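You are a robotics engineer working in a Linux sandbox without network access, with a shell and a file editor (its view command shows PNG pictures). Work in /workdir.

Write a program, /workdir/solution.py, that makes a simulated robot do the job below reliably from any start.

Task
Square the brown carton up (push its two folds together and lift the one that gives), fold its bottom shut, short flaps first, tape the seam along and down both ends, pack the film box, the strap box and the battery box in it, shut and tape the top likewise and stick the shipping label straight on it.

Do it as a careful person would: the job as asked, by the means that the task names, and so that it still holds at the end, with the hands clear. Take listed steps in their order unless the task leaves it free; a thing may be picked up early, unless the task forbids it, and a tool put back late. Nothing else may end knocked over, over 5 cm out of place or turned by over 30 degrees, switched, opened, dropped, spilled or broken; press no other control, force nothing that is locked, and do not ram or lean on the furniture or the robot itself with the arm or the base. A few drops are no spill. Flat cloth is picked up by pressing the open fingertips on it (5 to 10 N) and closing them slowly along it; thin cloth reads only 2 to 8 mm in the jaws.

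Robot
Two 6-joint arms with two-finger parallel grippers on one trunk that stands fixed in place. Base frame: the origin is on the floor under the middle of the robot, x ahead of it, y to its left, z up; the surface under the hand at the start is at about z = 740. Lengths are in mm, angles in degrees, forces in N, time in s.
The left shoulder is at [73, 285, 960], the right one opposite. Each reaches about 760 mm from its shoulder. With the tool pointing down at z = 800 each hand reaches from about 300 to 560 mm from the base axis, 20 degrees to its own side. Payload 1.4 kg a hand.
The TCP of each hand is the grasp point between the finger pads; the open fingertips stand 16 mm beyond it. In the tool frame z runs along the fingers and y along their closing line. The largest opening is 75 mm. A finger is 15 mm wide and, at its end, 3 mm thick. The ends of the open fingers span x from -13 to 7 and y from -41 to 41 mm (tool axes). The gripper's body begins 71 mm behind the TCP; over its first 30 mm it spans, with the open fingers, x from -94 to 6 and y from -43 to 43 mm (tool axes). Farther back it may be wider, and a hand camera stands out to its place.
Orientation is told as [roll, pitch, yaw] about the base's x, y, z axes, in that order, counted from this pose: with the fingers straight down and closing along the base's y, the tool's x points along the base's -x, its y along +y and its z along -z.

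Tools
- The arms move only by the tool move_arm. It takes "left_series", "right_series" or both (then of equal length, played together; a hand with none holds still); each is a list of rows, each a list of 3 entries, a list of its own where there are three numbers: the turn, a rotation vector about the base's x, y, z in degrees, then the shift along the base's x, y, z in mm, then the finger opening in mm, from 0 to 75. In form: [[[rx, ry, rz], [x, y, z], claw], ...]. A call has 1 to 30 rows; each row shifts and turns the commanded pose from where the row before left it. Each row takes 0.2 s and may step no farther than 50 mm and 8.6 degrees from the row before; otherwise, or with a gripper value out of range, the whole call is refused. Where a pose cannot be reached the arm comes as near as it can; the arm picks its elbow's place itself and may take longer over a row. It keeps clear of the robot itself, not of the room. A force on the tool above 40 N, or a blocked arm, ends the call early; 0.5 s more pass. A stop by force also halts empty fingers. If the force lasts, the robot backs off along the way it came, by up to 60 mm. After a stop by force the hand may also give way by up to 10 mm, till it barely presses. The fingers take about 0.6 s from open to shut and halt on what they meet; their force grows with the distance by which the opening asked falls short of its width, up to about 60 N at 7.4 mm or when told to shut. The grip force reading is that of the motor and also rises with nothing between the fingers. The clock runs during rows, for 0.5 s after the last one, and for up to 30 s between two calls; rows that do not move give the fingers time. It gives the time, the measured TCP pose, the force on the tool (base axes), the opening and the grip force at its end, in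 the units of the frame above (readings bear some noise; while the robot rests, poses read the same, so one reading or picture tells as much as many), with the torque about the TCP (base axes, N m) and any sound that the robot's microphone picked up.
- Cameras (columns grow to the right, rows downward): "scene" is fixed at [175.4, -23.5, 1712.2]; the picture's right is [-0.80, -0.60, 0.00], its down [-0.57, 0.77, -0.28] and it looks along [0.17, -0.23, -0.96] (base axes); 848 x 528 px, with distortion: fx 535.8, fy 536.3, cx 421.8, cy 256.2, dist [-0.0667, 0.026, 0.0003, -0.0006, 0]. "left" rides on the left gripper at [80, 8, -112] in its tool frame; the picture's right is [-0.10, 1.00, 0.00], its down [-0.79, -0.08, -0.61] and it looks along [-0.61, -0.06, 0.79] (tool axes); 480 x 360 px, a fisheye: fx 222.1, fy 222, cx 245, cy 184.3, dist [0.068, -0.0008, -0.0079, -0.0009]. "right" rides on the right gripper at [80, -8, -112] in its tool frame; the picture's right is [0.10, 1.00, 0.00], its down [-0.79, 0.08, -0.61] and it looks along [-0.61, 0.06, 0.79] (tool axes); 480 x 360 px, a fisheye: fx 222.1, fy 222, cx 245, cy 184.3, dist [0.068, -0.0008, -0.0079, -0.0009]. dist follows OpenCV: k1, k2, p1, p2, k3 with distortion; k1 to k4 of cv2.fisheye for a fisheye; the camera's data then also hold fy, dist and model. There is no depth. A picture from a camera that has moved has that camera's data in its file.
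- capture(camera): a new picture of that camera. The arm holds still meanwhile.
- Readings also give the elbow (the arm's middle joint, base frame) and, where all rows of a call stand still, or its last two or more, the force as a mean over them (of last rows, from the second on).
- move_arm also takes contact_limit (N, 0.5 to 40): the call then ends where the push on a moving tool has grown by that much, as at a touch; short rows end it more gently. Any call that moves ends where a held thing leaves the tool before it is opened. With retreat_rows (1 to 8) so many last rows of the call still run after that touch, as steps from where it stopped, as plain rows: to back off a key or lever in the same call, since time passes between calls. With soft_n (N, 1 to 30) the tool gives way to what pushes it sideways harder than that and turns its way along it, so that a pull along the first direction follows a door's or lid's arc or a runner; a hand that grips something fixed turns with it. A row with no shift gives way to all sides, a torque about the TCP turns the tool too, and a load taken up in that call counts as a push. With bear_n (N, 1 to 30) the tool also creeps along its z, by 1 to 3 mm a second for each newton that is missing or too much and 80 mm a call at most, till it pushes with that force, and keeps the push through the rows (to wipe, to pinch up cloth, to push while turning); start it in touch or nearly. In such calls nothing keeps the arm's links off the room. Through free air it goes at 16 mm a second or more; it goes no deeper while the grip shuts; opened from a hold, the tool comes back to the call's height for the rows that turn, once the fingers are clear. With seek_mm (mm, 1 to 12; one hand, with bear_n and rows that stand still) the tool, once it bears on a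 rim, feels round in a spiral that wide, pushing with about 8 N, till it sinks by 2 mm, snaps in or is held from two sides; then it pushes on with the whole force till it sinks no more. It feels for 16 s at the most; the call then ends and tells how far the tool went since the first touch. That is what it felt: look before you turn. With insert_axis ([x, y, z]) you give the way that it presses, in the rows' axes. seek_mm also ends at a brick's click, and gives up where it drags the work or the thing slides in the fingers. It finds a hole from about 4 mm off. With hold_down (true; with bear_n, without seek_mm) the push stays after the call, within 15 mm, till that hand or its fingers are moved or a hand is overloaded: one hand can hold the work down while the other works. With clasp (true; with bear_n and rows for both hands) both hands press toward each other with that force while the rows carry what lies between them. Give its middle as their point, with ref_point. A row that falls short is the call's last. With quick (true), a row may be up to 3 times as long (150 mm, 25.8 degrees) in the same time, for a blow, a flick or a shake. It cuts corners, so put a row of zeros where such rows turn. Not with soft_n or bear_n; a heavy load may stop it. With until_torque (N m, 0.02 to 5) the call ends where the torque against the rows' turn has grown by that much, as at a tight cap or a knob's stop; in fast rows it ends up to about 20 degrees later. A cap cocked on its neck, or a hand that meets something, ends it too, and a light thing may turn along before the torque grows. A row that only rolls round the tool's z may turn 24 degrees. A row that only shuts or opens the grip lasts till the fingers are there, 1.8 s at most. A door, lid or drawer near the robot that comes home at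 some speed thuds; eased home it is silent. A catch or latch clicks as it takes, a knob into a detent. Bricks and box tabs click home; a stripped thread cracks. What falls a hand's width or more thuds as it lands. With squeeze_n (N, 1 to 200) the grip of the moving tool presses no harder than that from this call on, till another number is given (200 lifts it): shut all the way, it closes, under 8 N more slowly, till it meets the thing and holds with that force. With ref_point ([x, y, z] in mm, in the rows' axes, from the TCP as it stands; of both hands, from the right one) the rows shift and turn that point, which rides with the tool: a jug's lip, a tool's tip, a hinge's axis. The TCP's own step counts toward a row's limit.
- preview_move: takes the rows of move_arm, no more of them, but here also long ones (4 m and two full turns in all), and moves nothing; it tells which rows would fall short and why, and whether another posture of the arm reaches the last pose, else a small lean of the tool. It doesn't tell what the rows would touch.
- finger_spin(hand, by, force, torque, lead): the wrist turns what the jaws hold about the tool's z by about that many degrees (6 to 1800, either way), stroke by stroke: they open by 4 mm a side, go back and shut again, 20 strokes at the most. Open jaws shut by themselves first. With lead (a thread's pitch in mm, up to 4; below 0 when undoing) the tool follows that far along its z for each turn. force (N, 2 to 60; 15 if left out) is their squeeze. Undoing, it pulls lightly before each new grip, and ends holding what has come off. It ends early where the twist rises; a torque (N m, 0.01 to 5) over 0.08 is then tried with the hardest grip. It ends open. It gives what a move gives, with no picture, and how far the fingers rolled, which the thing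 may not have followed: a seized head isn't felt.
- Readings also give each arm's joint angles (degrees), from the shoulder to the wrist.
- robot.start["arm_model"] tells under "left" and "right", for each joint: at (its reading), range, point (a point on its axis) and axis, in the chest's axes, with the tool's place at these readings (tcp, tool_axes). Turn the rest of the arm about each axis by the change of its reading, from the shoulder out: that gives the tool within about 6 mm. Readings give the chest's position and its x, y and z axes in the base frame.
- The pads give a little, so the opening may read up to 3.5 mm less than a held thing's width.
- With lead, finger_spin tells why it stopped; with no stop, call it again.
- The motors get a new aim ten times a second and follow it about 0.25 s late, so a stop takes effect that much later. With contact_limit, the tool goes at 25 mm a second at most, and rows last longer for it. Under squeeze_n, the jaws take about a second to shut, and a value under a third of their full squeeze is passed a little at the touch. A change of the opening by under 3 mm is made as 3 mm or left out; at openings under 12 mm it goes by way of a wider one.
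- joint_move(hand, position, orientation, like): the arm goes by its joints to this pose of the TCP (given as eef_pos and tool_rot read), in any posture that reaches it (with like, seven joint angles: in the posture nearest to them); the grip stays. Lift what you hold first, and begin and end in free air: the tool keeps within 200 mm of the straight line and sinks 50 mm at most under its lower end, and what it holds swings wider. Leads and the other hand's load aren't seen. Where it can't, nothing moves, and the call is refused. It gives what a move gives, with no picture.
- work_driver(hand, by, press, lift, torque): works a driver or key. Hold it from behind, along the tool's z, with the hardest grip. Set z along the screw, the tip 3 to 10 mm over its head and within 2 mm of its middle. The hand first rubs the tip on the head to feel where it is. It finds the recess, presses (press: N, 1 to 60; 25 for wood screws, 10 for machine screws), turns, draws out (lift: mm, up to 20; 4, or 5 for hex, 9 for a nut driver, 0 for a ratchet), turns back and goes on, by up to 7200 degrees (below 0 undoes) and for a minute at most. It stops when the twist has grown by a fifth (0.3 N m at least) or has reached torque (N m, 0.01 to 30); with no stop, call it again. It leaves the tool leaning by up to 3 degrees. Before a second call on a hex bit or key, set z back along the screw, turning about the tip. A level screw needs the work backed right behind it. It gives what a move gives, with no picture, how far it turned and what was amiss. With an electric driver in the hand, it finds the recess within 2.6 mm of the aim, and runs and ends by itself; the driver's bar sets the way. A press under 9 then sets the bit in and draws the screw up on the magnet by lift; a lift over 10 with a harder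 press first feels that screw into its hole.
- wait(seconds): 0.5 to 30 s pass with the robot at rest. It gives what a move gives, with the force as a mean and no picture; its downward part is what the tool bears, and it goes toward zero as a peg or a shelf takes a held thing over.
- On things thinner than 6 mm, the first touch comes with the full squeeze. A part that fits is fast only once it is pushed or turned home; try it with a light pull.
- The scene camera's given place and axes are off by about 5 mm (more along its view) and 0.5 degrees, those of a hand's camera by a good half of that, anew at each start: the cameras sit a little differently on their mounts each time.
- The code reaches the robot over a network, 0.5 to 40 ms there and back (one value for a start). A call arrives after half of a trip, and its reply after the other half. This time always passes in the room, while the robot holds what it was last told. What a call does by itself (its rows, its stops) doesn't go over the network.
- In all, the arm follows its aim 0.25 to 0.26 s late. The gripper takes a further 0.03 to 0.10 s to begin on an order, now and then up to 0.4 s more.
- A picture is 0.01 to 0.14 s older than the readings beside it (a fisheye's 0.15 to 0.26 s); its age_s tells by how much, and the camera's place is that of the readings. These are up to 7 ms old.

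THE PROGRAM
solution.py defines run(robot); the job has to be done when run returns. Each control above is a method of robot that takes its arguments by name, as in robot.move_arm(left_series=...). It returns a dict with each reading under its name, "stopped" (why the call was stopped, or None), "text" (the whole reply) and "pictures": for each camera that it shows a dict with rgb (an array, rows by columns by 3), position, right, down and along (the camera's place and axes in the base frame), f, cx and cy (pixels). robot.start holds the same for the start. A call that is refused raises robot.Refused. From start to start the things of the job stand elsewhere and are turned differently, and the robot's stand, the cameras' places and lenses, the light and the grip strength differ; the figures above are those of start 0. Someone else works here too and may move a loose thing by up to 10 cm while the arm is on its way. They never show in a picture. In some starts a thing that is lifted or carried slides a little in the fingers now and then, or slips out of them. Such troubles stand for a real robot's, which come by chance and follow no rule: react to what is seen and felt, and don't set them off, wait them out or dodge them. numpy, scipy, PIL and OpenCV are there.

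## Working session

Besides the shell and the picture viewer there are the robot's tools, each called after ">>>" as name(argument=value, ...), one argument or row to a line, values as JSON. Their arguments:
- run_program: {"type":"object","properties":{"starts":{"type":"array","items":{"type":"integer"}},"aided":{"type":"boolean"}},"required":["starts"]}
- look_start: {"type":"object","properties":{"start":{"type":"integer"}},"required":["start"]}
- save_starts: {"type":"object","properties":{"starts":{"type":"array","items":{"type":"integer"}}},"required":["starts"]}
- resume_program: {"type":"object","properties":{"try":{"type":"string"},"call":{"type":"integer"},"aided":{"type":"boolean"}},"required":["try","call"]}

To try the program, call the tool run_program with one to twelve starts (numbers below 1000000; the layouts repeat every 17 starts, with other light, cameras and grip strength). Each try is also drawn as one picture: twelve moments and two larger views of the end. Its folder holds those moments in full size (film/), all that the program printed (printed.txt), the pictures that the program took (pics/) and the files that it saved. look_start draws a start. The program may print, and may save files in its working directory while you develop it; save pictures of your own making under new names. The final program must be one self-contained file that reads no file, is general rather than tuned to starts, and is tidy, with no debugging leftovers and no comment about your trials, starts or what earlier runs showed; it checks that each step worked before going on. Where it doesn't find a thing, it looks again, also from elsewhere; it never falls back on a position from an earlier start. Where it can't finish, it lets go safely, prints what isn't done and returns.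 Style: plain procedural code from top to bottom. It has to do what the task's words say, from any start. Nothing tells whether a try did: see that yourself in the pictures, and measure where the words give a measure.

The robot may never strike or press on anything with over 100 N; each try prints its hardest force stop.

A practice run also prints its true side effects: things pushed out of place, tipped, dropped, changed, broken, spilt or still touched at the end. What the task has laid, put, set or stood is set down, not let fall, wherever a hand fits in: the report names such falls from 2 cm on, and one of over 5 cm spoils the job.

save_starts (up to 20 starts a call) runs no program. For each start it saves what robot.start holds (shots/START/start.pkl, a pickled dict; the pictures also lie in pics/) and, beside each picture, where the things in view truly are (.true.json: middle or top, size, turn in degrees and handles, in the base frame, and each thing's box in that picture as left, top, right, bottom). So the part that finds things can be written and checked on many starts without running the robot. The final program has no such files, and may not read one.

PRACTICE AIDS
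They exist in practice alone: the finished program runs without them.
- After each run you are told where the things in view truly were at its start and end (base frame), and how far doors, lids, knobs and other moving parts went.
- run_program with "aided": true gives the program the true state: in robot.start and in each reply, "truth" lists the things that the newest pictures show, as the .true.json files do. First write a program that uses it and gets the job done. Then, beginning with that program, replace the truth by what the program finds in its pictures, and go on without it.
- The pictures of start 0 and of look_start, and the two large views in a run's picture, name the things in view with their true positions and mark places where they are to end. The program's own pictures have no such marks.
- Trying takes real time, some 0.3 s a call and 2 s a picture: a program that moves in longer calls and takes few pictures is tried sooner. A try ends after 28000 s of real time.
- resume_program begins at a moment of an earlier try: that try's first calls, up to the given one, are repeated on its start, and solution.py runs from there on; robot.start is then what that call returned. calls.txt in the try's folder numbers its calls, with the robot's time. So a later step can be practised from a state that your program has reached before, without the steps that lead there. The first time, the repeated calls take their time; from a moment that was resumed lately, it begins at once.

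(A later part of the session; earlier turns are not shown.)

```bash
cd /workdir/w; sed -n 860,1257p job.py
```

```text
    if astray(goal):
        slide_to(goal, S.hinge - 45)
        see_standing()
        check(not astray(goal), 'it has not come along')


def back_to_work_place():
    see_standing()
    stand_at(S.work)


def tilt_over(goal, height, nearer, depth):
    """Lifts the carton by a point at that height and nearer than its middle, so that it swings onto its far side,
    which is depth beyond the middle, and sets it down at the goal."""
    start, end = vec(*frame_of(S.carton)(-nearer, 0, 0)[:2], TABLE + height), vec(*goal[:2], TABLE + nearer + depth)
    top = TABLE + np.hypot(height, nearer + depth) + 15
    carry_clasped([(start, S.carton[2], 0), (vec(*start[:2], top), S.carton[2], 34),
                   (vec(*end[:2], top), 0, 60), (end + (5, 0, -2), 0, 70)], HALF_LENGTH, 11)
    S.carton = goal


def feel_stance():
    """Tells how the half-shut carton stands by how far a fingertip comes down in its middle."""
    see_carton({'lying': lying_carton(90, 55)})
    middle, R = frame_of(S.carton)(-35, 0, 0), rpy(0, -15, 20)
    approach(right=tip(middle + 965 * UP, R, claw=0))
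    for z, stance in ((900, 'bottom up'), (878, 'on its side')):
        move(speed=10, rest=2, right=tip(middle + z * UP, R))
        show('right')  # DEV
        if lag('right')[2] > 9:
            break
    else:
        stance = 'upright'
    print('   stance', stance)  # DEV
    move(speed=20, right=tip(middle + 965 * UP, R))
    if stance != 'on its side':
        S.carton, S.hinge = vec(*middle[:2], S.carton[2]), UPRIGHT if stance == 'upright' else BOTTOM_UP
        S.flaps = dict.fromkeys(S.flaps, 0 if stance == 'upright' else 90)
        see_standing()
    return stance


def lying_place():
    return vec(max(S.work[0] + 15, 430), S.work[1], 0)


def turn_over():
    """Tilts the carton onto its side, and from there onto its taped bottom."""
    for _ in range(5):
        stance = feel_stance()
        if stance == 'upright':
            S.height = 1010
            return stand_at(S.work)
        if stance == 'bottom up':
            stand_at(S.work)
            tilt_over(lying_place(), 129, 38, HALF_WIDTH)
        elif astray(lying_place()):
            slide_to(lying_place(), TABLE + 70)
        else:
            tilt_over(S.work, HALF_WIDTH, 21, 55)
    raise Trouble('it keeps falling back')


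def work_place(wanted=(430, -180)):
    """Where, near the wanted place, the carton can stand and turn freely, with both hands reaching it."""
    def merit(place):
        ways = [('left', at_short_flap('left', place, -25, 55, 25)), ('left', at_short_flap('left', place, 22, -34, 8)),
                ('left', at_long_flap(place, 1, 0)), ('right', at_roller(place, -150, -40, 108)),
                ('left', clasp('left', vec(*place[:2], 792), 0, 0, 50, 124))]
        reach = min(leeway(h, way) for h, way in ways)
        lying = frame_of(place, TABLE)(block(np.linspace(-125, 100, 6), (-HALF_LENGTH, HALF_LENGTH), (0,)))
        free = min(room(vec(*place[:2], TABLE)[None]) - 145, room(lying) - 20, 10)
        return min(free, reach) - np.hypot(*(place[:2] - wanted)) / 12

    on_table = [x for x in range(400, 451, 10) if S.edge + 90 < x < max(S.edge + 245, 401)]
    return max((vec(x, y, 0) for x in on_table for y in range(-180, -330, -10)), key=merit)


# ------------------------------------------------------------------ packing
def at_box(name, place, lean=0, off=0, roll=0, up=0, claw=None):
    """A hand across a box, its camera toward the box's yaw. With lean its fingers point away from there."""
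    Q = Rz(place[2]) @ Rx(roll)
    p = vec(*place[:2], TABLE + BOXES[name][1][2] - 3) + Q @ vec(off, 0, up)
    return at(p, Q @ frame((-sin(lean), 0, -cos(lean)), x=(1, 0, 0)), claw=claw)


def access(h, name, place, *how):
    """The leeway of a hand at a box and on its way up from there."""
    least = leeway(h, at_box(name, place, *how), name)
    if least < 3:
        return least - 50
    low = at_box(name, place, *how, 60)
    return min(least, *[leeway(h, at(*between(low, raised(h, low), t)), name) for t in (0, 0.25, 0.5)])


def packing_grip(name, place):
    """The right hand's best upright grip, as the carton needs it: its merit, the turn of the box's yaw, and how."""
    def merit(turn, how):
        return min(access('right', name, place + (0, 0, turn), *how), 30) - abs(how[2]) / 3

    hows = [(0, 22 * (name == 'battery box'), roll) for roll in (-12, 0, 12)]
    return max((merit(turn, how), turn, how) for turn in (0, 180) for how in hows)


def relay(name):
    """A hand, a grip and a free spot with which a box gets into the reach of the packing grip."""
    def ease(h, turn, lean, off, roll):
        free = min(access(h, name, place + (0, 0, turn), lean, off, roll), 25)
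        return free - abs(lean) / 10 - off / 10 - abs(roll) / 3

    size, place = BOXES[name][1], S.things[name]
    outline = block(np.linspace(-0.5, 0.5, 5) * size[0], np.linspace(-0.5, 0.5, 3) * size[1], (0,))
    grid = product(range(int(max(S.edge + 60, 270)), int(S.edge + 330), 30), range(-480, 181, 30), range(0, 180, 30))
    spots = [vec(x, y, yaw) for x, y, yaw in grid if 250 < np.hypot(x - 60, y + 300) < 545]
    spots = [(packing_grip(name, p)[0], p) for p in spots if room(frame_of(p, TABLE)(outline), handled=name) > 22]
    spots = sorted(spots, key=lambda t: -t[0])[:150]
    grips = list(product((0, 180), (-30, -15, 0, 15, 30, 40, 50), (0, size[0] / 2 - 18), (-20, -10, 0, 10, 20)))
    plans = []
    for h in HANDS:
        for taking, turn, lean, off, roll in sorted((ease(h, *how), *how) for how in grips)[-2:]:
            for (again, free), end in product(spots if taking > -20 else (), (0, 180)):
                goal = free + (0, 0, end)
                merit = min(taking + 5, again, access(h, name, goal, lean, off, 0), 25)
                plans.append((merit - np.linalg.norm((goal - place)[:2]) / 100, h, turn, (lean, off, roll), goal))
    return max(plans, key=lambda plan: plan[0], default=(-99, None, None, None, None))


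def pick_box(h, name, turn, how):
    """Takes a box across its breadth. If a finger lands on the box, tries a little to either side.
    A box that stands on its edge is tipped flat first."""
    def way(up, aside=0, claw=None):
        place = S.things[name]
        return at_box(name, place + Rz(place[2]) @ vec(0, aside, turn), *how, up, claw)

    breadth, height = BOXES[name][1][1:]
    look = at_box(name, S.things[name] + (0, 0, turn), min(how[0], 15), *how[1:], 70 + max(how[0], 0) / 2, 75)
    travel(**{h: eased(h, look)})
    check(still_there(h, name), 'the %s has moved' % name)
    for aside in (0, 8, -8):
        move(speed=15, rest=1, **{h: [way(35, aside), way(0, aside)]})
        if lag(h)[2] < 10:
            break
        show(h)  # DEV
    show(h)  # DEV
    grip(3, **{h: breadth - 12})
    if width(h) < breadth - 6:
        grip(3, **{h: height - 12})
        if holds(h, height - 5, height + 3):
            tipped = [at_box(name, S.things[name] + (0, 0, turn), *how[:2], roll, 3) for roll in (50, -50)]
            move(turn=4, rest=2, **{h: max(tipped, key=lambda w: leeway(h, w, name))})
            raise Trouble('the %s stood on its edge' % name)
    check(holds(h, breadth - 6, breadth + 6), 'the %s is not in the fingers' % name)
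    S.load[h] = (1.5, vec(0, 0, 15))
    move(speed=15, rest=1, **{h: way(50)})
    show(h)  # DEV


def set_box_down(h, name, goal, lean, off, roll=0):
    def way(up):
        return at_box(name, goal, lean, off, roll, up)

    travel(**{h: way(50)})
    move(speed=12, **{h: way(10)})
    S.load[h] = None
    move(speed=6, rest=1, **{h: way(0)})
    grip(2, **{h: 75})
    move(speed=20, **{h: way(60)})
    S.things[name] = goal


def berth(name):
    """A box's place in the carton and the height of its underside. The two long boxes lie side by side
    on the floor and the small one across them, all clear of the short flaps' sweep."""
    x, turn, floor = {'film box': (39, 90, 748), 'strap box': (-39, 90, 748), 'battery box': (-11, 0, 788)}[name]
    return vec(*frame_of(S.carton)(x, 0, 0)[:2], S.carton[2] + turn), floor


def put_in(name):
    """Lowers the held box between the flaps into its berth, and lets go once it is felt to be down."""
    size, W, Z = BOXES[name][1], frame_of(S.carton), Rz(S.carton[2])
    top = berth(name)[1] + size[2]
    if name == 'battery box':
        ways = [at(W(x, 2, z), Z @ DOWN) for x, z in ((-38, 975), (-38, 845), (-33, top + 10), (-33, top - 3))]
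    else:
        side = 1 if name == 'film box' else -1
        stages = ((0, -12, 975, 0), (18, -12, 880, 6), (30, -8, 838, 10), (33, -3, 820, 10),
                  (33, -3, top + 15, 10), (33, -3, top + 3, 10))
        ways = [at(W(side * x, y, z), Z @ Ry(-side * roll) @ rpy(0, 0, 90)) for x, y, z, roll in stages]
    ways[0] = eased('right', ways[0])
    approach(right=ways[0])
    move(speed=10, right=ways[1:-1])
    S.load['right'] = None
    move(speed=6, rest=1, right=ways[-1])
    show('right'); shot('in')  # DEV
    check(holds('right', size[1] - 6, size[1] + 6), 'the %s has slipped out' % name)
    check(lag('right')[2] < 16, 'the %s does not go down' % name)
    grip(2, right=size[1] + 8)
    move(speed=15, right=ways[-2::-1])


def is_packed(name):
    travel(right=eased('right', at(frame_of(S.carton)(0, -12, 1010), rpy(0, 0, S.carton[2] + 90))))
    pic, (place, floor) = glance('right'), berth(name)
    found, quality = locate(pic, box_shape(name, floor), place, 40, 18)
    versus(name, found, quality, pic); print('   berth', I(place))  # DEV
    return quality > 0.4


def fetch_box(names):
    """Takes whichever of these boxes is the handiest in the packing grip, and tells its name and how it was taken.
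    A box that is out of that grip's reach is brought nearer first; a carton that is in the way is slid aside."""
    for _ in range(4):
        find(*names)
        (merit, turn, how), name = max((packing_grip(name, S.things[name]), name) for name in names)
        if merit >= 8:
            print(' direct', name, round(merit), turn, how)  # DEV
            pick_box('right', name, turn, how)
            return name, turn, how
        (merit, h, turn, how, goal), name = max(((relay(name), name) for name in names), key=lambda plan: plan[0][0])
        print(' relay', name, round(merit), h, turn, how, goal)  # DEV
        aside = work_place((400, -320))
        if merit < 10 and astray(aside):
            stand_at(aside)
        else:
            check(merit > -15, 'the %s is out of reach' % name)
            pick_box(h, name, turn, how)
            set_box_down(h, name, goal, *how[:2])
    raise Trouble('no box can be brought into reach')


def pack(*names):
    see_standing()
    if not (S.fetched and is_packed(S.fetched)):
        name, turn, how = fetch_box([name for name in names if name in S.things])
        S.fetched = name
        try:
            put_in(name)
        except Trouble:
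            if holds('right', BOXES[name][1][1] - 6, BOXES[name][1][1] + 6):
                set_box_down('right', name, S.things[name] + (0, 0, turn), *how)
            raise
    del S.things[S.fetched]
    S.fetched, S.work = None, work_place()


# ------------------------------------------------------------------ the label, and tidying up
def at_label(place, z, roll, along, up, slope, claw=None):
    """The left fingers above and below a label that lies at place and height z, so far along it."""
    return tip(frame_of(place, z)(along, 0, up), rpy(0, slope - 90, place[2]) @ Rz(roll), claw=claw)


def label_goal():
    return vec(*frame_of(S.carton)(32, 0, 0)[:2], S.carton[2] - 90)


def fetch_label():
    """Pinches the end of the label that stands out of the feeder, with the fingers as level as the reach allows,
    and peels it off. If they feel the feeder's bar under it, they take it nearer its end."""
    def way(roll, slope, along, up, claw=None):
        return at_label(S.things['label'], FEEDER, roll, along, up, slope - (along + 42) / 6 + up / 8, claw)

    def merit(how):
        taking = [leeway('left', way(*how, along, up), 'label') for along, up in ((-42, 0), (-76, 8), (-76, 45))]
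        return min(*taking, leeway('left', at_label(label_goal(), LID, how[0], -38, 12, 20)), 15) - how[1] / 2

    find('label')
    how = max(product((90, -90), range(15, 40, 3)), key=merit)
    print('label', how, round(merit(how)))  # DEV
    travel(left=eased('left', way(how[0], 40, -76, 80, 40)))
    check(still_there('left', 'label'), 'the label has moved')
    move(speed=15, left=way(*how, -80, 45))
    move(speed=10, left=[way(*how, -76, 6), way(*how, -42, 0)])
    for along in (-42, -49, -56):
        move(rest=2, left=way(*how, along, 0, 16))
        grip(3, left=0)
        show('left'); shot('label', 130, c=vec(*S.things['label'][:2], 815))  # DEV
        if width('left') < 2:
            break
    check(width('left') < 2, 'the fingers have caught the feeder')
    move(speed=8, left=[way(*how, -76, 8), way(*how, -82, 45)])
    move(speed=15, left=way(*how, -82, 140))
    show('left')  # DEV
    park()
    sheet = SHAPES['label']['face up'][1:]
    check(locate(take('scene'), sheet, S.things['label'], 40, 24)[1] < 0.4, 'it is still on the feeder')
    S.label_roll = how[0]


def see_label(near, rise, slope):
    """Looks along the label from the right hand. Its left end is so high above the carton."""
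    travel(right=eased('right', at(frame_of(S.carton)(32, -70, 1010), rpy(0, 0, S.carton[2] + 90), claw=75)))
    sheet = np.array([(x * cos(slope), y, UPRIGHT + rise - (x + 57) * sin(slope))
                      for x in (-57, 57) for y in (-38, 38)])
    pic = glance('right')
    place, quality = locate(pic, [('paper', [sheet])], near, 40, 24)
    versus('label', place, quality, pic); print('   goal', I(near)); crop(pic, vec(*near[:2], 850), 130, 'lab', overlay(pic, [('white', [sheet])], place))  # DEV
    check(quality > 0.3, 'the label is not to be seen')
    return place


def lay_label():
    """Lowers the label on the carton, pins its free end with the right hand and draws the left one off."""
    def way(along, up):
        return at_label(aim, LID, S.label_roll, along, up, 20)

    see_standing()
    aim = goal = label_goal()
    approach(left=way(-38, 65))
    seen = see_label(goal, 74, 20)
    if abs(goal[2] - seen[2]) > 3 or abs(goal[0] - seen[0]) > 6:
        aim = goal + (goal - seen) * (1, 0, 0.8)
    move(speed=6, rest=1, left=[way(-32, 35), way(-38, 12)])
    pin, R = frame_of(goal, LID)(35, 0, 0), rpy(0, -15, 20)
    travel(right=tip(pin + 40 * UP, R, claw=0))
    move(speed=8, rest=2, right=[tip(pin, R), tip(pin, R, -5 * UP)])
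    S.label_roll, off = None, [way(-83, 20), way(-100, 85)]
    grip(3, left=14)
    move(speed=8, left=off[0])
    move(speed=20, left=off[1])
    show('right'); shot('laid', 130)  # DEV
    move(speed=12, right=[tip(pin, R), tip(pin + 40 * UP, R)])


def press_label():
    see_standing()
    place, R = see_label(label_goal(), 0, 0), rpy(0, -15, 20)
    travel(right=tip(frame_of(place, 890)(0, 0, 0), R, claw=0))
    for along, across in ((0, 0), (-42, 22), (-42, -22), (42, -22), (42, 22)):
        p = frame_of(place, LID)(along, across, 0)
        move(speed=12, rest=1, right=[tip(p + 20 * UP, R), tip(p, R), tip(p, R, -5 * UP)])
        move(speed=12, right=[tip(p, R), tip(p + 20 * UP, R)])
    check((abs(see_label(place, 0, 0) - label_goal()) < (15, 40, 8)).all(), 'it lies askew')


def straighten_gun():
    shift_gun(S.gun_home)


# ------------------------------------------------------------------ the job
def shutting(end):
    return [('fold the short %s flaps' % end, fold_short_flaps),
            ('fold the far %s flap' % end, fold_long_flap, 'far', 1),
            ('fold the near %s flap' % end, fold_long_flap, 'near', -1),
            ('tape one end of the %s' % end, tape_end),
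            ('turn the carton crosswise', turn_quarter, 0, HALF_WIDTH, 88),
            ('turn its other end to the tape gun', turn_quarter, 90, HALF_LENGTH, 54),
            ('tape the other end of the %s' % end, tape_end)]


STEPS = [('calibrate the cameras', survey),
         ('find the things', find_things),
         ('square the carton up', square_up),
         ('stand it bottom up', stand_up),
         *shutting('bottom'),
         ('turn the carton over', turn_over),
         ('pack the first long box', pack, 'film box', 'strap box'),
         ('pack the second long box', pack, 'film box', 'strap box'),
         ('pack the battery box', pack, 'battery box'),
         ('slide the carton to where it can be shut', back_to_work_place),
         *shutting('top'),
         ('put the tape gun straight', straighten_gun),
         ('take the label', fetch_label),
         ('lay it on the carton', lay_label),
         ('press it down straight', press_label)]


def let_go():
    """Opens the hands that are down at the work, draws them back and parks the arms."""
    for _ in range(3):
        with suppress(Trouble, S.robot.Refused):
            for h in HANDS:
                S.load[h] = None
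                if S.aim[h][0][2] < S.height - 5 and not (h == 'left' and S.label_roll):
                    move(rest=2, options=dict(squeeze_n=200), **{h: shifted(h, 0, min(width(h) + 20, 75))})
                    move(speed=15, **{h: eased(h, shifted(h, 15 * UP - 45 * S.aim[h][1][:, 2]))})
            return park()


def run(robot):
    start_arms(robot)
    S.teal, S.things, S.lies, S.glanced, S.carton = {}, {}, {}, {}, vec(430, -160, 0)
    S.fetched, S.label_roll, S.gun_astray = None, None, True
    for number, (what, step, *arguments) in enumerate(STEPS):
        if skip(number): continue  # DEV
        for attempt in range(6):
            try:
                step(*arguments)
                break
            except (Trouble, robot.Refused) as trouble:
                print('Trying to %s: %s.' % (what, trouble))
                let_go()
                if D.once: return  # DEV
        else:
            print('Not done: %s.' % '; '.join(step[0] for step in STEPS[number:]))
            return
    park()
    if D.last < 26: return  # DEV
    print('The carton is packed, taped and labelled.')
```

```bash
cd /workdir/w; cat core.py
```

```text
"""Squares a carton up, shuts and tapes its bottom, packs three boxes, shuts and tapes its top, and labels it.

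The arms are soft, so all moves are planned on a model of their joints: the command leads the wanted pose by what load
and friction will take from it, and a push is made by commanding the give that belongs to that force. Arms and cameras
are calibrated first, on the flat carton and the table's edges. Things are found by fitting coloured solids to pictures.
Each of the STEPS at the end looks first and raises Trouble if it has not worked; run() then lets go and does it again.

Lengths are in mm, angles in degrees and forces in N.
A place is (x, y, yaw). The carton's own y runs along its seam, the tape gun's own x from its handle to its roller.
A waypoint is (position, rotation matrix, wrench that the tool exerts, finger opening or None to keep it).
A shape is a list of layers (colour, convex solids), of which a later one hides an earlier one.
"""
from contextlib import suppress
from itertools import chain, product

import cv2
import numpy as np
from scipy.spatial.transform import Rotation


class State:
    """What the program knows about the robot and the job.

    robot, reply, heard    the robot, its last reply, and the sounds that it has heard
    arm, errors, teal      the calibration: each arm's model, each camera's errors, and the table's colour in it
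    aim, sent              each hand's last waypoint, and the pose that was commanded for it
    last, drag             each arm's last planned joint angles, and which way their friction acts
    claw, load             each hand's commanded opening, and the weight and centre of what it carries
    height, parking        the height at which hands cross the table, and where they wait
    edge, work             the x of the table's near edge, and the place at which the carton is shut
    carton, shape, bare    the carton's place, the shape in which it was last seen, and the table that showed within it
    angle                  the angle between its side walls and the table, while it lies
    hinge, flaps           the height of its upper flaps' creases, and how far these flaps are folded in
    things, lies, glanced  the places of the loose things, how each lies, and where a hand's camera last saw it
    gun_home, gun_astray   where the tape gun belongs, and whether it may lie elsewhere
    hub                    how broad the gun's hub looked when it was taken
    fetched, label_roll    the box that is being packed, and the roll of the left hand while it holds the label
    """


class Trouble(Exception):
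    """Something is not as it should be."""


def check(condition, trouble):
    if not condition:
        raise Trouble(trouble)


S = State()
HANDS = ('left', 'right')
SIDE = {'left': 1, 'right': -1}
TABLE = 740.0
HALF_WIDTH, HALF_LENGTH = 79, 114  # of the squared carton
BOTTOM_UP, UPRIGHT = TABLE + 177, TABLE + 106  # heights of its upper creases; bottom up it stands on its open flaps
LID, FEEDER, HANDLE = UPRIGHT + 2, TABLE + 75, TABLE + 29  # heights of its shut top, the label, and the gun's handle


# ------------------------------------------------------------------ geometry
def vec(*a):
    return np.array(a, float)


def unit(v):
    return np.asarray(v, float) / np.linalg.norm(v)


def sin(a):
    return np.sin(np.radians(a))


def cos(a):
    return np.cos(np.radians(a))


def atan(y, x):
    return np.degrees(np.arctan2(y, x))


def turned(v):
    return Rotation.from_rotvec(np.radians(v)).as_matrix()


def turn_of(R):
    return np.degrees(Rotation.from_matrix(R).as_rotvec())


def Rx(a):
    return np.array([[1, 0, 0], [0, cos(a), -sin(a)], [0, sin(a), cos(a)]])


def Ry(a):
    return np.array([[cos(a), 0, sin(a)], [0, 1, 0], [-sin(a), 0, cos(a)]])


def Rz(a):
    return np.array([[cos(a), -sin(a), 0], [sin(a), cos(a), 0], [0, 0, 1]])


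UP = vec(0, 0, 1)
DOWN = np.diag([-1.0, 1, -1])


def rpy(roll, pitch, yaw=0):
    """The tool's axes for an orientation as the robot tells it."""
    return Rz(yaw) @ Ry(pitch) @ Rx(roll) @ DOWN


def frame(z, x=None, y=None):
    """The axes with this z, and with their x or y as near as can be to the given one."""
    z = unit(z)
    x = np.cross(y, z) if x is None else np.asarray(x, float)
    x = unit(x - z * (x @ z))
    return np.array([x, np.cross(z, x), z]).T


# ------------------------------------------------------------------ the arms
Q_LOW = vec(-148, -88, 2, -88, 2, -118)
Q_HIGH = vec(173, 118, 175, 88, 178, 118)
WRIST = vec(44, 0, 166.3)
UPPER, FORE, BEND = 264.0, np.hypot(245, 60), atan(60, 245)
FLANGE = np.array([[0, 0, 1.0], [0, 1, 0], [-1, 0, 0]])
STIFFNESS = vec(80, 80, 80, 10, 10, 10)  # N m per radian
FRICTION = vec(0.36, 1.2, 1.05, 1.05, 1.05, 1.05)  # degrees by which each joint trails
FLEX = 0.35  # mm per N that the joints' readings do not show


def arm_model(h, errors=np.zeros(12)):
    """An arm's place, its tilt and its joints' zeros, given how these differ from the drawing."""
    return vec(60, 300 * SIDE[h], 960) + errors[:3], turned(errors[3:6]), errors[6:12]


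DRAWING = {h: arm_model(h) for h in HANDS}


def links(h, q, arm=None):
    """Points on the six joints' axes, those axes, and the tool's pose."""
    base, tilt, zeros = arm or S.arm[h]
    s, q = -SIDE[h], q + zeros
    Z = tilt @ Rz(s * q[0])
    shoulder = base + Z @ vec(20, 0, 0)
    elbow = shoulder + Z @ Ry(q[1]) @ vec(0, 0, UPPER)
    knuckle = elbow + Z @ Ry(q[1] + q[2] - 90) @ vec(245, 0, 60)
    R4 = Z @ Ry(q[1] + q[2] - 90 + q[3])
    wrist = knuckle + 74 * R4[:, 0]
    R = R4 @ Rz(SIDE[h] * (q[4] - 90)) @ Rx(s * q[5]) @ FLANGE
    points = np.array([base, shoulder, elbow, knuckle, wrist, wrist])
    axes = np.array([s * Z[:, 2], Z[:, 1], Z[:, 1], Z[:, 1], SIDE[h] * R4[:, 2], s * R[:, 2]])
    return points, axes, wrist + R @ WRIST, R


def fk(h, q, arm=None):
    return links(h, q, arm)[2:]


def ik(h, p, R):
    """Joint angles for a pose, and how many degrees they keep from their ends."""
    base, tilt, zeros = S.arm[h]
    s = -SIDE[h]
    W = (p - R @ WRIST - base) @ tilt
    a = atan(W[1], W[0])
    local = Rz(-a) @ tilt.T @ R
    d = local[:, 2]
    side = np.degrees(np.arcsin(np.clip(d[1], -1, 1)))
    dip = (atan(-d[2], d[0]) + 120) % 360 - 120
    u, v = np.hypot(W[0], W[1]) - 20 - 74 * cos(dip), W[2] + 74 * sin(dip)
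    D = np.hypot(u, v)
    inner = np.degrees(np.arccos(np.clip((UPPER ** 2 + FORE ** 2 - D * D) / (2 * UPPER * FORE), -1, 1)))
    lift = np.degrees(np.arccos(np.clip((UPPER ** 2 + D * D - FORE ** 2) / (2 * UPPER * D), -1, 1)))
    q2, q3 = atan(u, v) - lift, 180 - inner + BEND
    M = (Ry(dip) @ Rz(side)).T @ local @ FLANGE.T
    q = vec(s * a, q2, q3, dip - (q2 + q3 - 90), 90 + SIDE[h] * side, s * atan(M[2, 1], M[1, 1])) - zeros
    return q, min((q - Q_LOW).min(), (Q_HIGH - q).min(), (UPPER + FORE - D) * 0.8)


def margin(h, way):
    return ik(h, way[0], way[1])[1]


def azimuth(h, p):
    return atan(p[1] - 300 * SIDE[h], p[0] - 60)


def eased(h, way, heading=None):
    """The waypoint, with the fingers leaning outward, or toward the heading, as far as its reach asks."""
    axis = Rz(azimuth(h, way[0]) if heading is None else heading) @ vec(0, -1, 0)
    leaning = [(way[0], turned(axis * a) @ way[1], *way[2:]) for a in range(0, 60, 4)]
    return next((w for w in leaning if margin(h, w) > 4), max(leaning, key=lambda w: margin(h, w)))


def give(h, q, wrench):
    """How far the soft joints yield (degrees) while the tool exerts a wrench about its TCP."""
    points, axes, p, R = links(h, q)
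    moments = np.cross((p - points) / 1000, wrench[:3]) + wrench[3:]
    return np.degrees((axes * moments).sum(1) / STIFFNESS)


def read_pose(h):
    """A hand's pose as the robot reads it."""
    return np.array(S.reply[h + '_eef_pos']), rpy(*S.reply[h + '_tool_rot'])


def pose(h):
    """A hand's pose by the calibrated model."""
    return fk(h, joints(h))


def joints(h):
    return np.array(S.reply[h + '_joint angles'])[[0, 1, 3, 4, 5, 6]]


def width(h):
    return S.reply[h + '_width']


def at(p, R, point=(0, 0, 0), push=(0, 0, 0), claw=None):
    """A waypoint: the tool's point (tool axes) is at p and pushes with that force."""
    arm, push = R @ vec(*point), vec(*push)
    return vec(*p) - arm + FLEX * push, R, np.r_[push, np.cross(arm / 1000, push)], claw


def tip(p, R, push=(0, 0, 0), claw=None, side=0):
    """A waypoint for the fingertips, or with side for one of them."""
    return at(p, R, (0, side, 16), push, claw)


def start_arms(robot):
    S.robot, S.reply, S.arm = robot, robot.start, dict(DRAWING)
    S.sent, S.aim, S.drag, S.claw, S.load, S.last = {}, {}, {}, {}, {}, {}
    S.height, S.heard = 1010, []
    for h in HANDS:
        S.claw[h], S.load[h] = float(np.clip(width(h), 0, 75)), None
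        take_reading(h)


def take_reading(h):
    S.sent[h], S.aim[h] = read_pose(h), (*pose(h), np.zeros(6), None)
    S.drag[h], S.last[h] = np.zeros(6), joints(h)


def command(h, q, wrench):
    """The pose to ask for, so that the arm comes to q against its load and its joints' friction."""
    if S.load[h] is not None:
        weight, centre = S.load[h]
        wrench = wrench + np.r_[weight * UP, np.cross(fk(h, q)[1] @ centre / 1000, weight * UP)]
    q = q + give(h, q, wrench)
    S.drag[h] = np.clip(S.drag[h] + (q - S.last[h]) * 5, -1, 1)
    S.last[h] = q
    q = q + S.drag[h] * FRICTION
    q[2] = max(q[2], BEND + 6)
    return fk(h, np.clip(q, Q_LOW + 0.5, Q_HIGH - 0.5), DRAWING[h])


def start_afresh(h):
    """After a stop the commanded pose is not known exactly, so it is set anew to where the hand is."""
    take_reading(h)
    p, R = command(h, joints(h), np.zeros(6))
    angles = Rotation.from_matrix(R @ DOWN).as_euler('xyz', degrees=True)
    with suppress(S.robot.Refused):
        S.reply = S.robot.joint_move(hand=h, position=p.tolist(), orientation=angles.tolist(),
                                     like=S.reply[h + '_joint angles'])
        S.sent[h] = (p, R)


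def softness(h, way, direction):
    """By how many mm the hand gives for each newton with which it pushes."""
    q = ik(h, *way[:2])[0]
    return np.linalg.norm(fk(h, q + give(h, q, np.r_[direction, 0, 0, 0]))[0] - fk(h, q)[0])


def rows_needed(a, b, speed, turn):
    far = max(np.linalg.norm(b[0] - a[0]) / speed, np.linalg.norm(turn_of(b[1] @ a[1].T)) / turn)
    return max(1, int(np.ceil(far - 1e-6)))


def between(a, b, t):
    return a[0] + (b[0] - a[0]) * t, turned(turn_of(b[1] @ a[1].T) * t) @ a[1]


def move(speed=30, turn=6, rest=0, swing=False, options={}, **ways):
    """Takes each hand through its waypoints, in straight lines or (swing) by its joints.
    Speed and turn are per row."""
    ways = {h: [w] if isinstance(w, tuple) else list(w) for h, w in ways.items()}
    rows = {h: [] for h in ways}
    sent = dict(S.sent)
    for k in range(max(map(len, ways.values()))):
        goal = {h: w[min(k, len(w) - 1)] for h, w in ways.items()}
        ends = {h: (ik(h, *S.aim[h][:2])[0], ik(h, *goal[h][:2])[0]) for h in ways}
        n = max(rows_needed(S.aim[h], goal[h], speed, turn) for h in ways)
        if swing:
            n = max([n] + [int(abs(b - a).max() / turn) for a, b in ends.values()])
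        for h in ways:
            S.claw[h] = S.claw[h] if goal[h][3] is None else float(goal[h][3])
            if margin(h, goal[h]) < -1: print('UNREACH', h, goal[h][0].round(), ends[h][1].round())  # DEV
        for t in np.arange(1, n + 1) / n:
            step = {}
            for h in ways:
                a, b = ends[h]
                q = a + (b - a) * t if swing else ik(h, *between(S.aim[h], goal[h], t))[0]
                step[h] = command(h, q, S.aim[h][2] + (goal[h][2] - S.aim[h][2]) * t)
            parts = max(rows_needed(sent[h], step[h], 48, 8.3) for h in ways)
            for h in ways:
                rows[h] += [(*between(sent[h], step[h], (i + 1) / parts), S.claw[h]) for i in range(parts)]
            sent.update(step)
        S.aim.update(goal)
    for h in ways:
        rows[h] += rows[h][-1:] * rest
    play(rows, options)


def play(rows, options):
    """Sends rows of poses to the robot, as steps and in calls of the allowed length."""
    for first in range(0, max(map(len, rows.values())), 30):
        series, sent = {}, dict(S.sent)
        for h in rows:
            series[h + '_series'] = []
            for p, R, claw in rows[h][first:first + 30]:
                series[h + '_series'].append([turn_of(R @ sent[h][1].T).tolist(), (p - sent[h][0]).tolist(), claw])
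                sent[h] = (p, R)
        S.reply, S.sent = S.robot.move_arm(**series, **options), sent
        S.heard += [line for line in S.reply['text'].split('\n') if line.startswith('heard')]
        if S.reply['stopped'] or 'out of reach' in S.reply['text']:
            print('STOP', str(S.reply['stopped'] or [l for l in S.reply['text'].split('\n') if 'out of reach' in l]).replace('stopped in ', '').split('(the readings')[0].split('; the commanded')[0])  # DEV
            for h in HANDS:
                start_afresh(h)
            raise Trouble('an arm was stopped on its way')


def raised(h, way):
    return eased(h, (vec(*way[0][:2], max(way[0][2], S.height)), way[1], np.zeros(6), None))


def travel(speed=20, **ways):
    """Up, across above everything on the table, and down to the waypoint."""
    low = {h: raised(h, S.aim[h]) for h in ways if S.aim[h][0][2] < S.height - 5}
    high = {h: (*raised(h, w)[:3], w[3]) for h, w in ways.items()}
    if low:
        move(speed=35, **low)
    move(speed=45, turn=8, swing=True, **high)
    if any(w[0][2] < S.height for w in ways.values()):
        move(speed=speed, **ways)


def grip(rest=2, **claws):
    """Opens or shuts the fingers. If a stop halts them, they are told once more."""
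    with suppress(Trouble):
        return move(rest=rest, **{h: (*S.aim[h][:3], claw) for h, claw in claws.items()})
    move(rest=rest, **{h: S.aim[h] for h in claws})


def shifted(h, d, claw=None):
    return S.aim[h][0] + d, S.aim[h][1], np.zeros(6), claw


def wait(seconds):
    S.reply = S.robot.wait(seconds=seconds)


def fingertips(h):
    p, R = pose(h)
    return p + 16 * R[:, 2]


def together(*steps):
    """Turns a row of steps for both hands into each hand's waypoints."""
    return {h: [step[h] for step in steps] for h in steps[0]}
```

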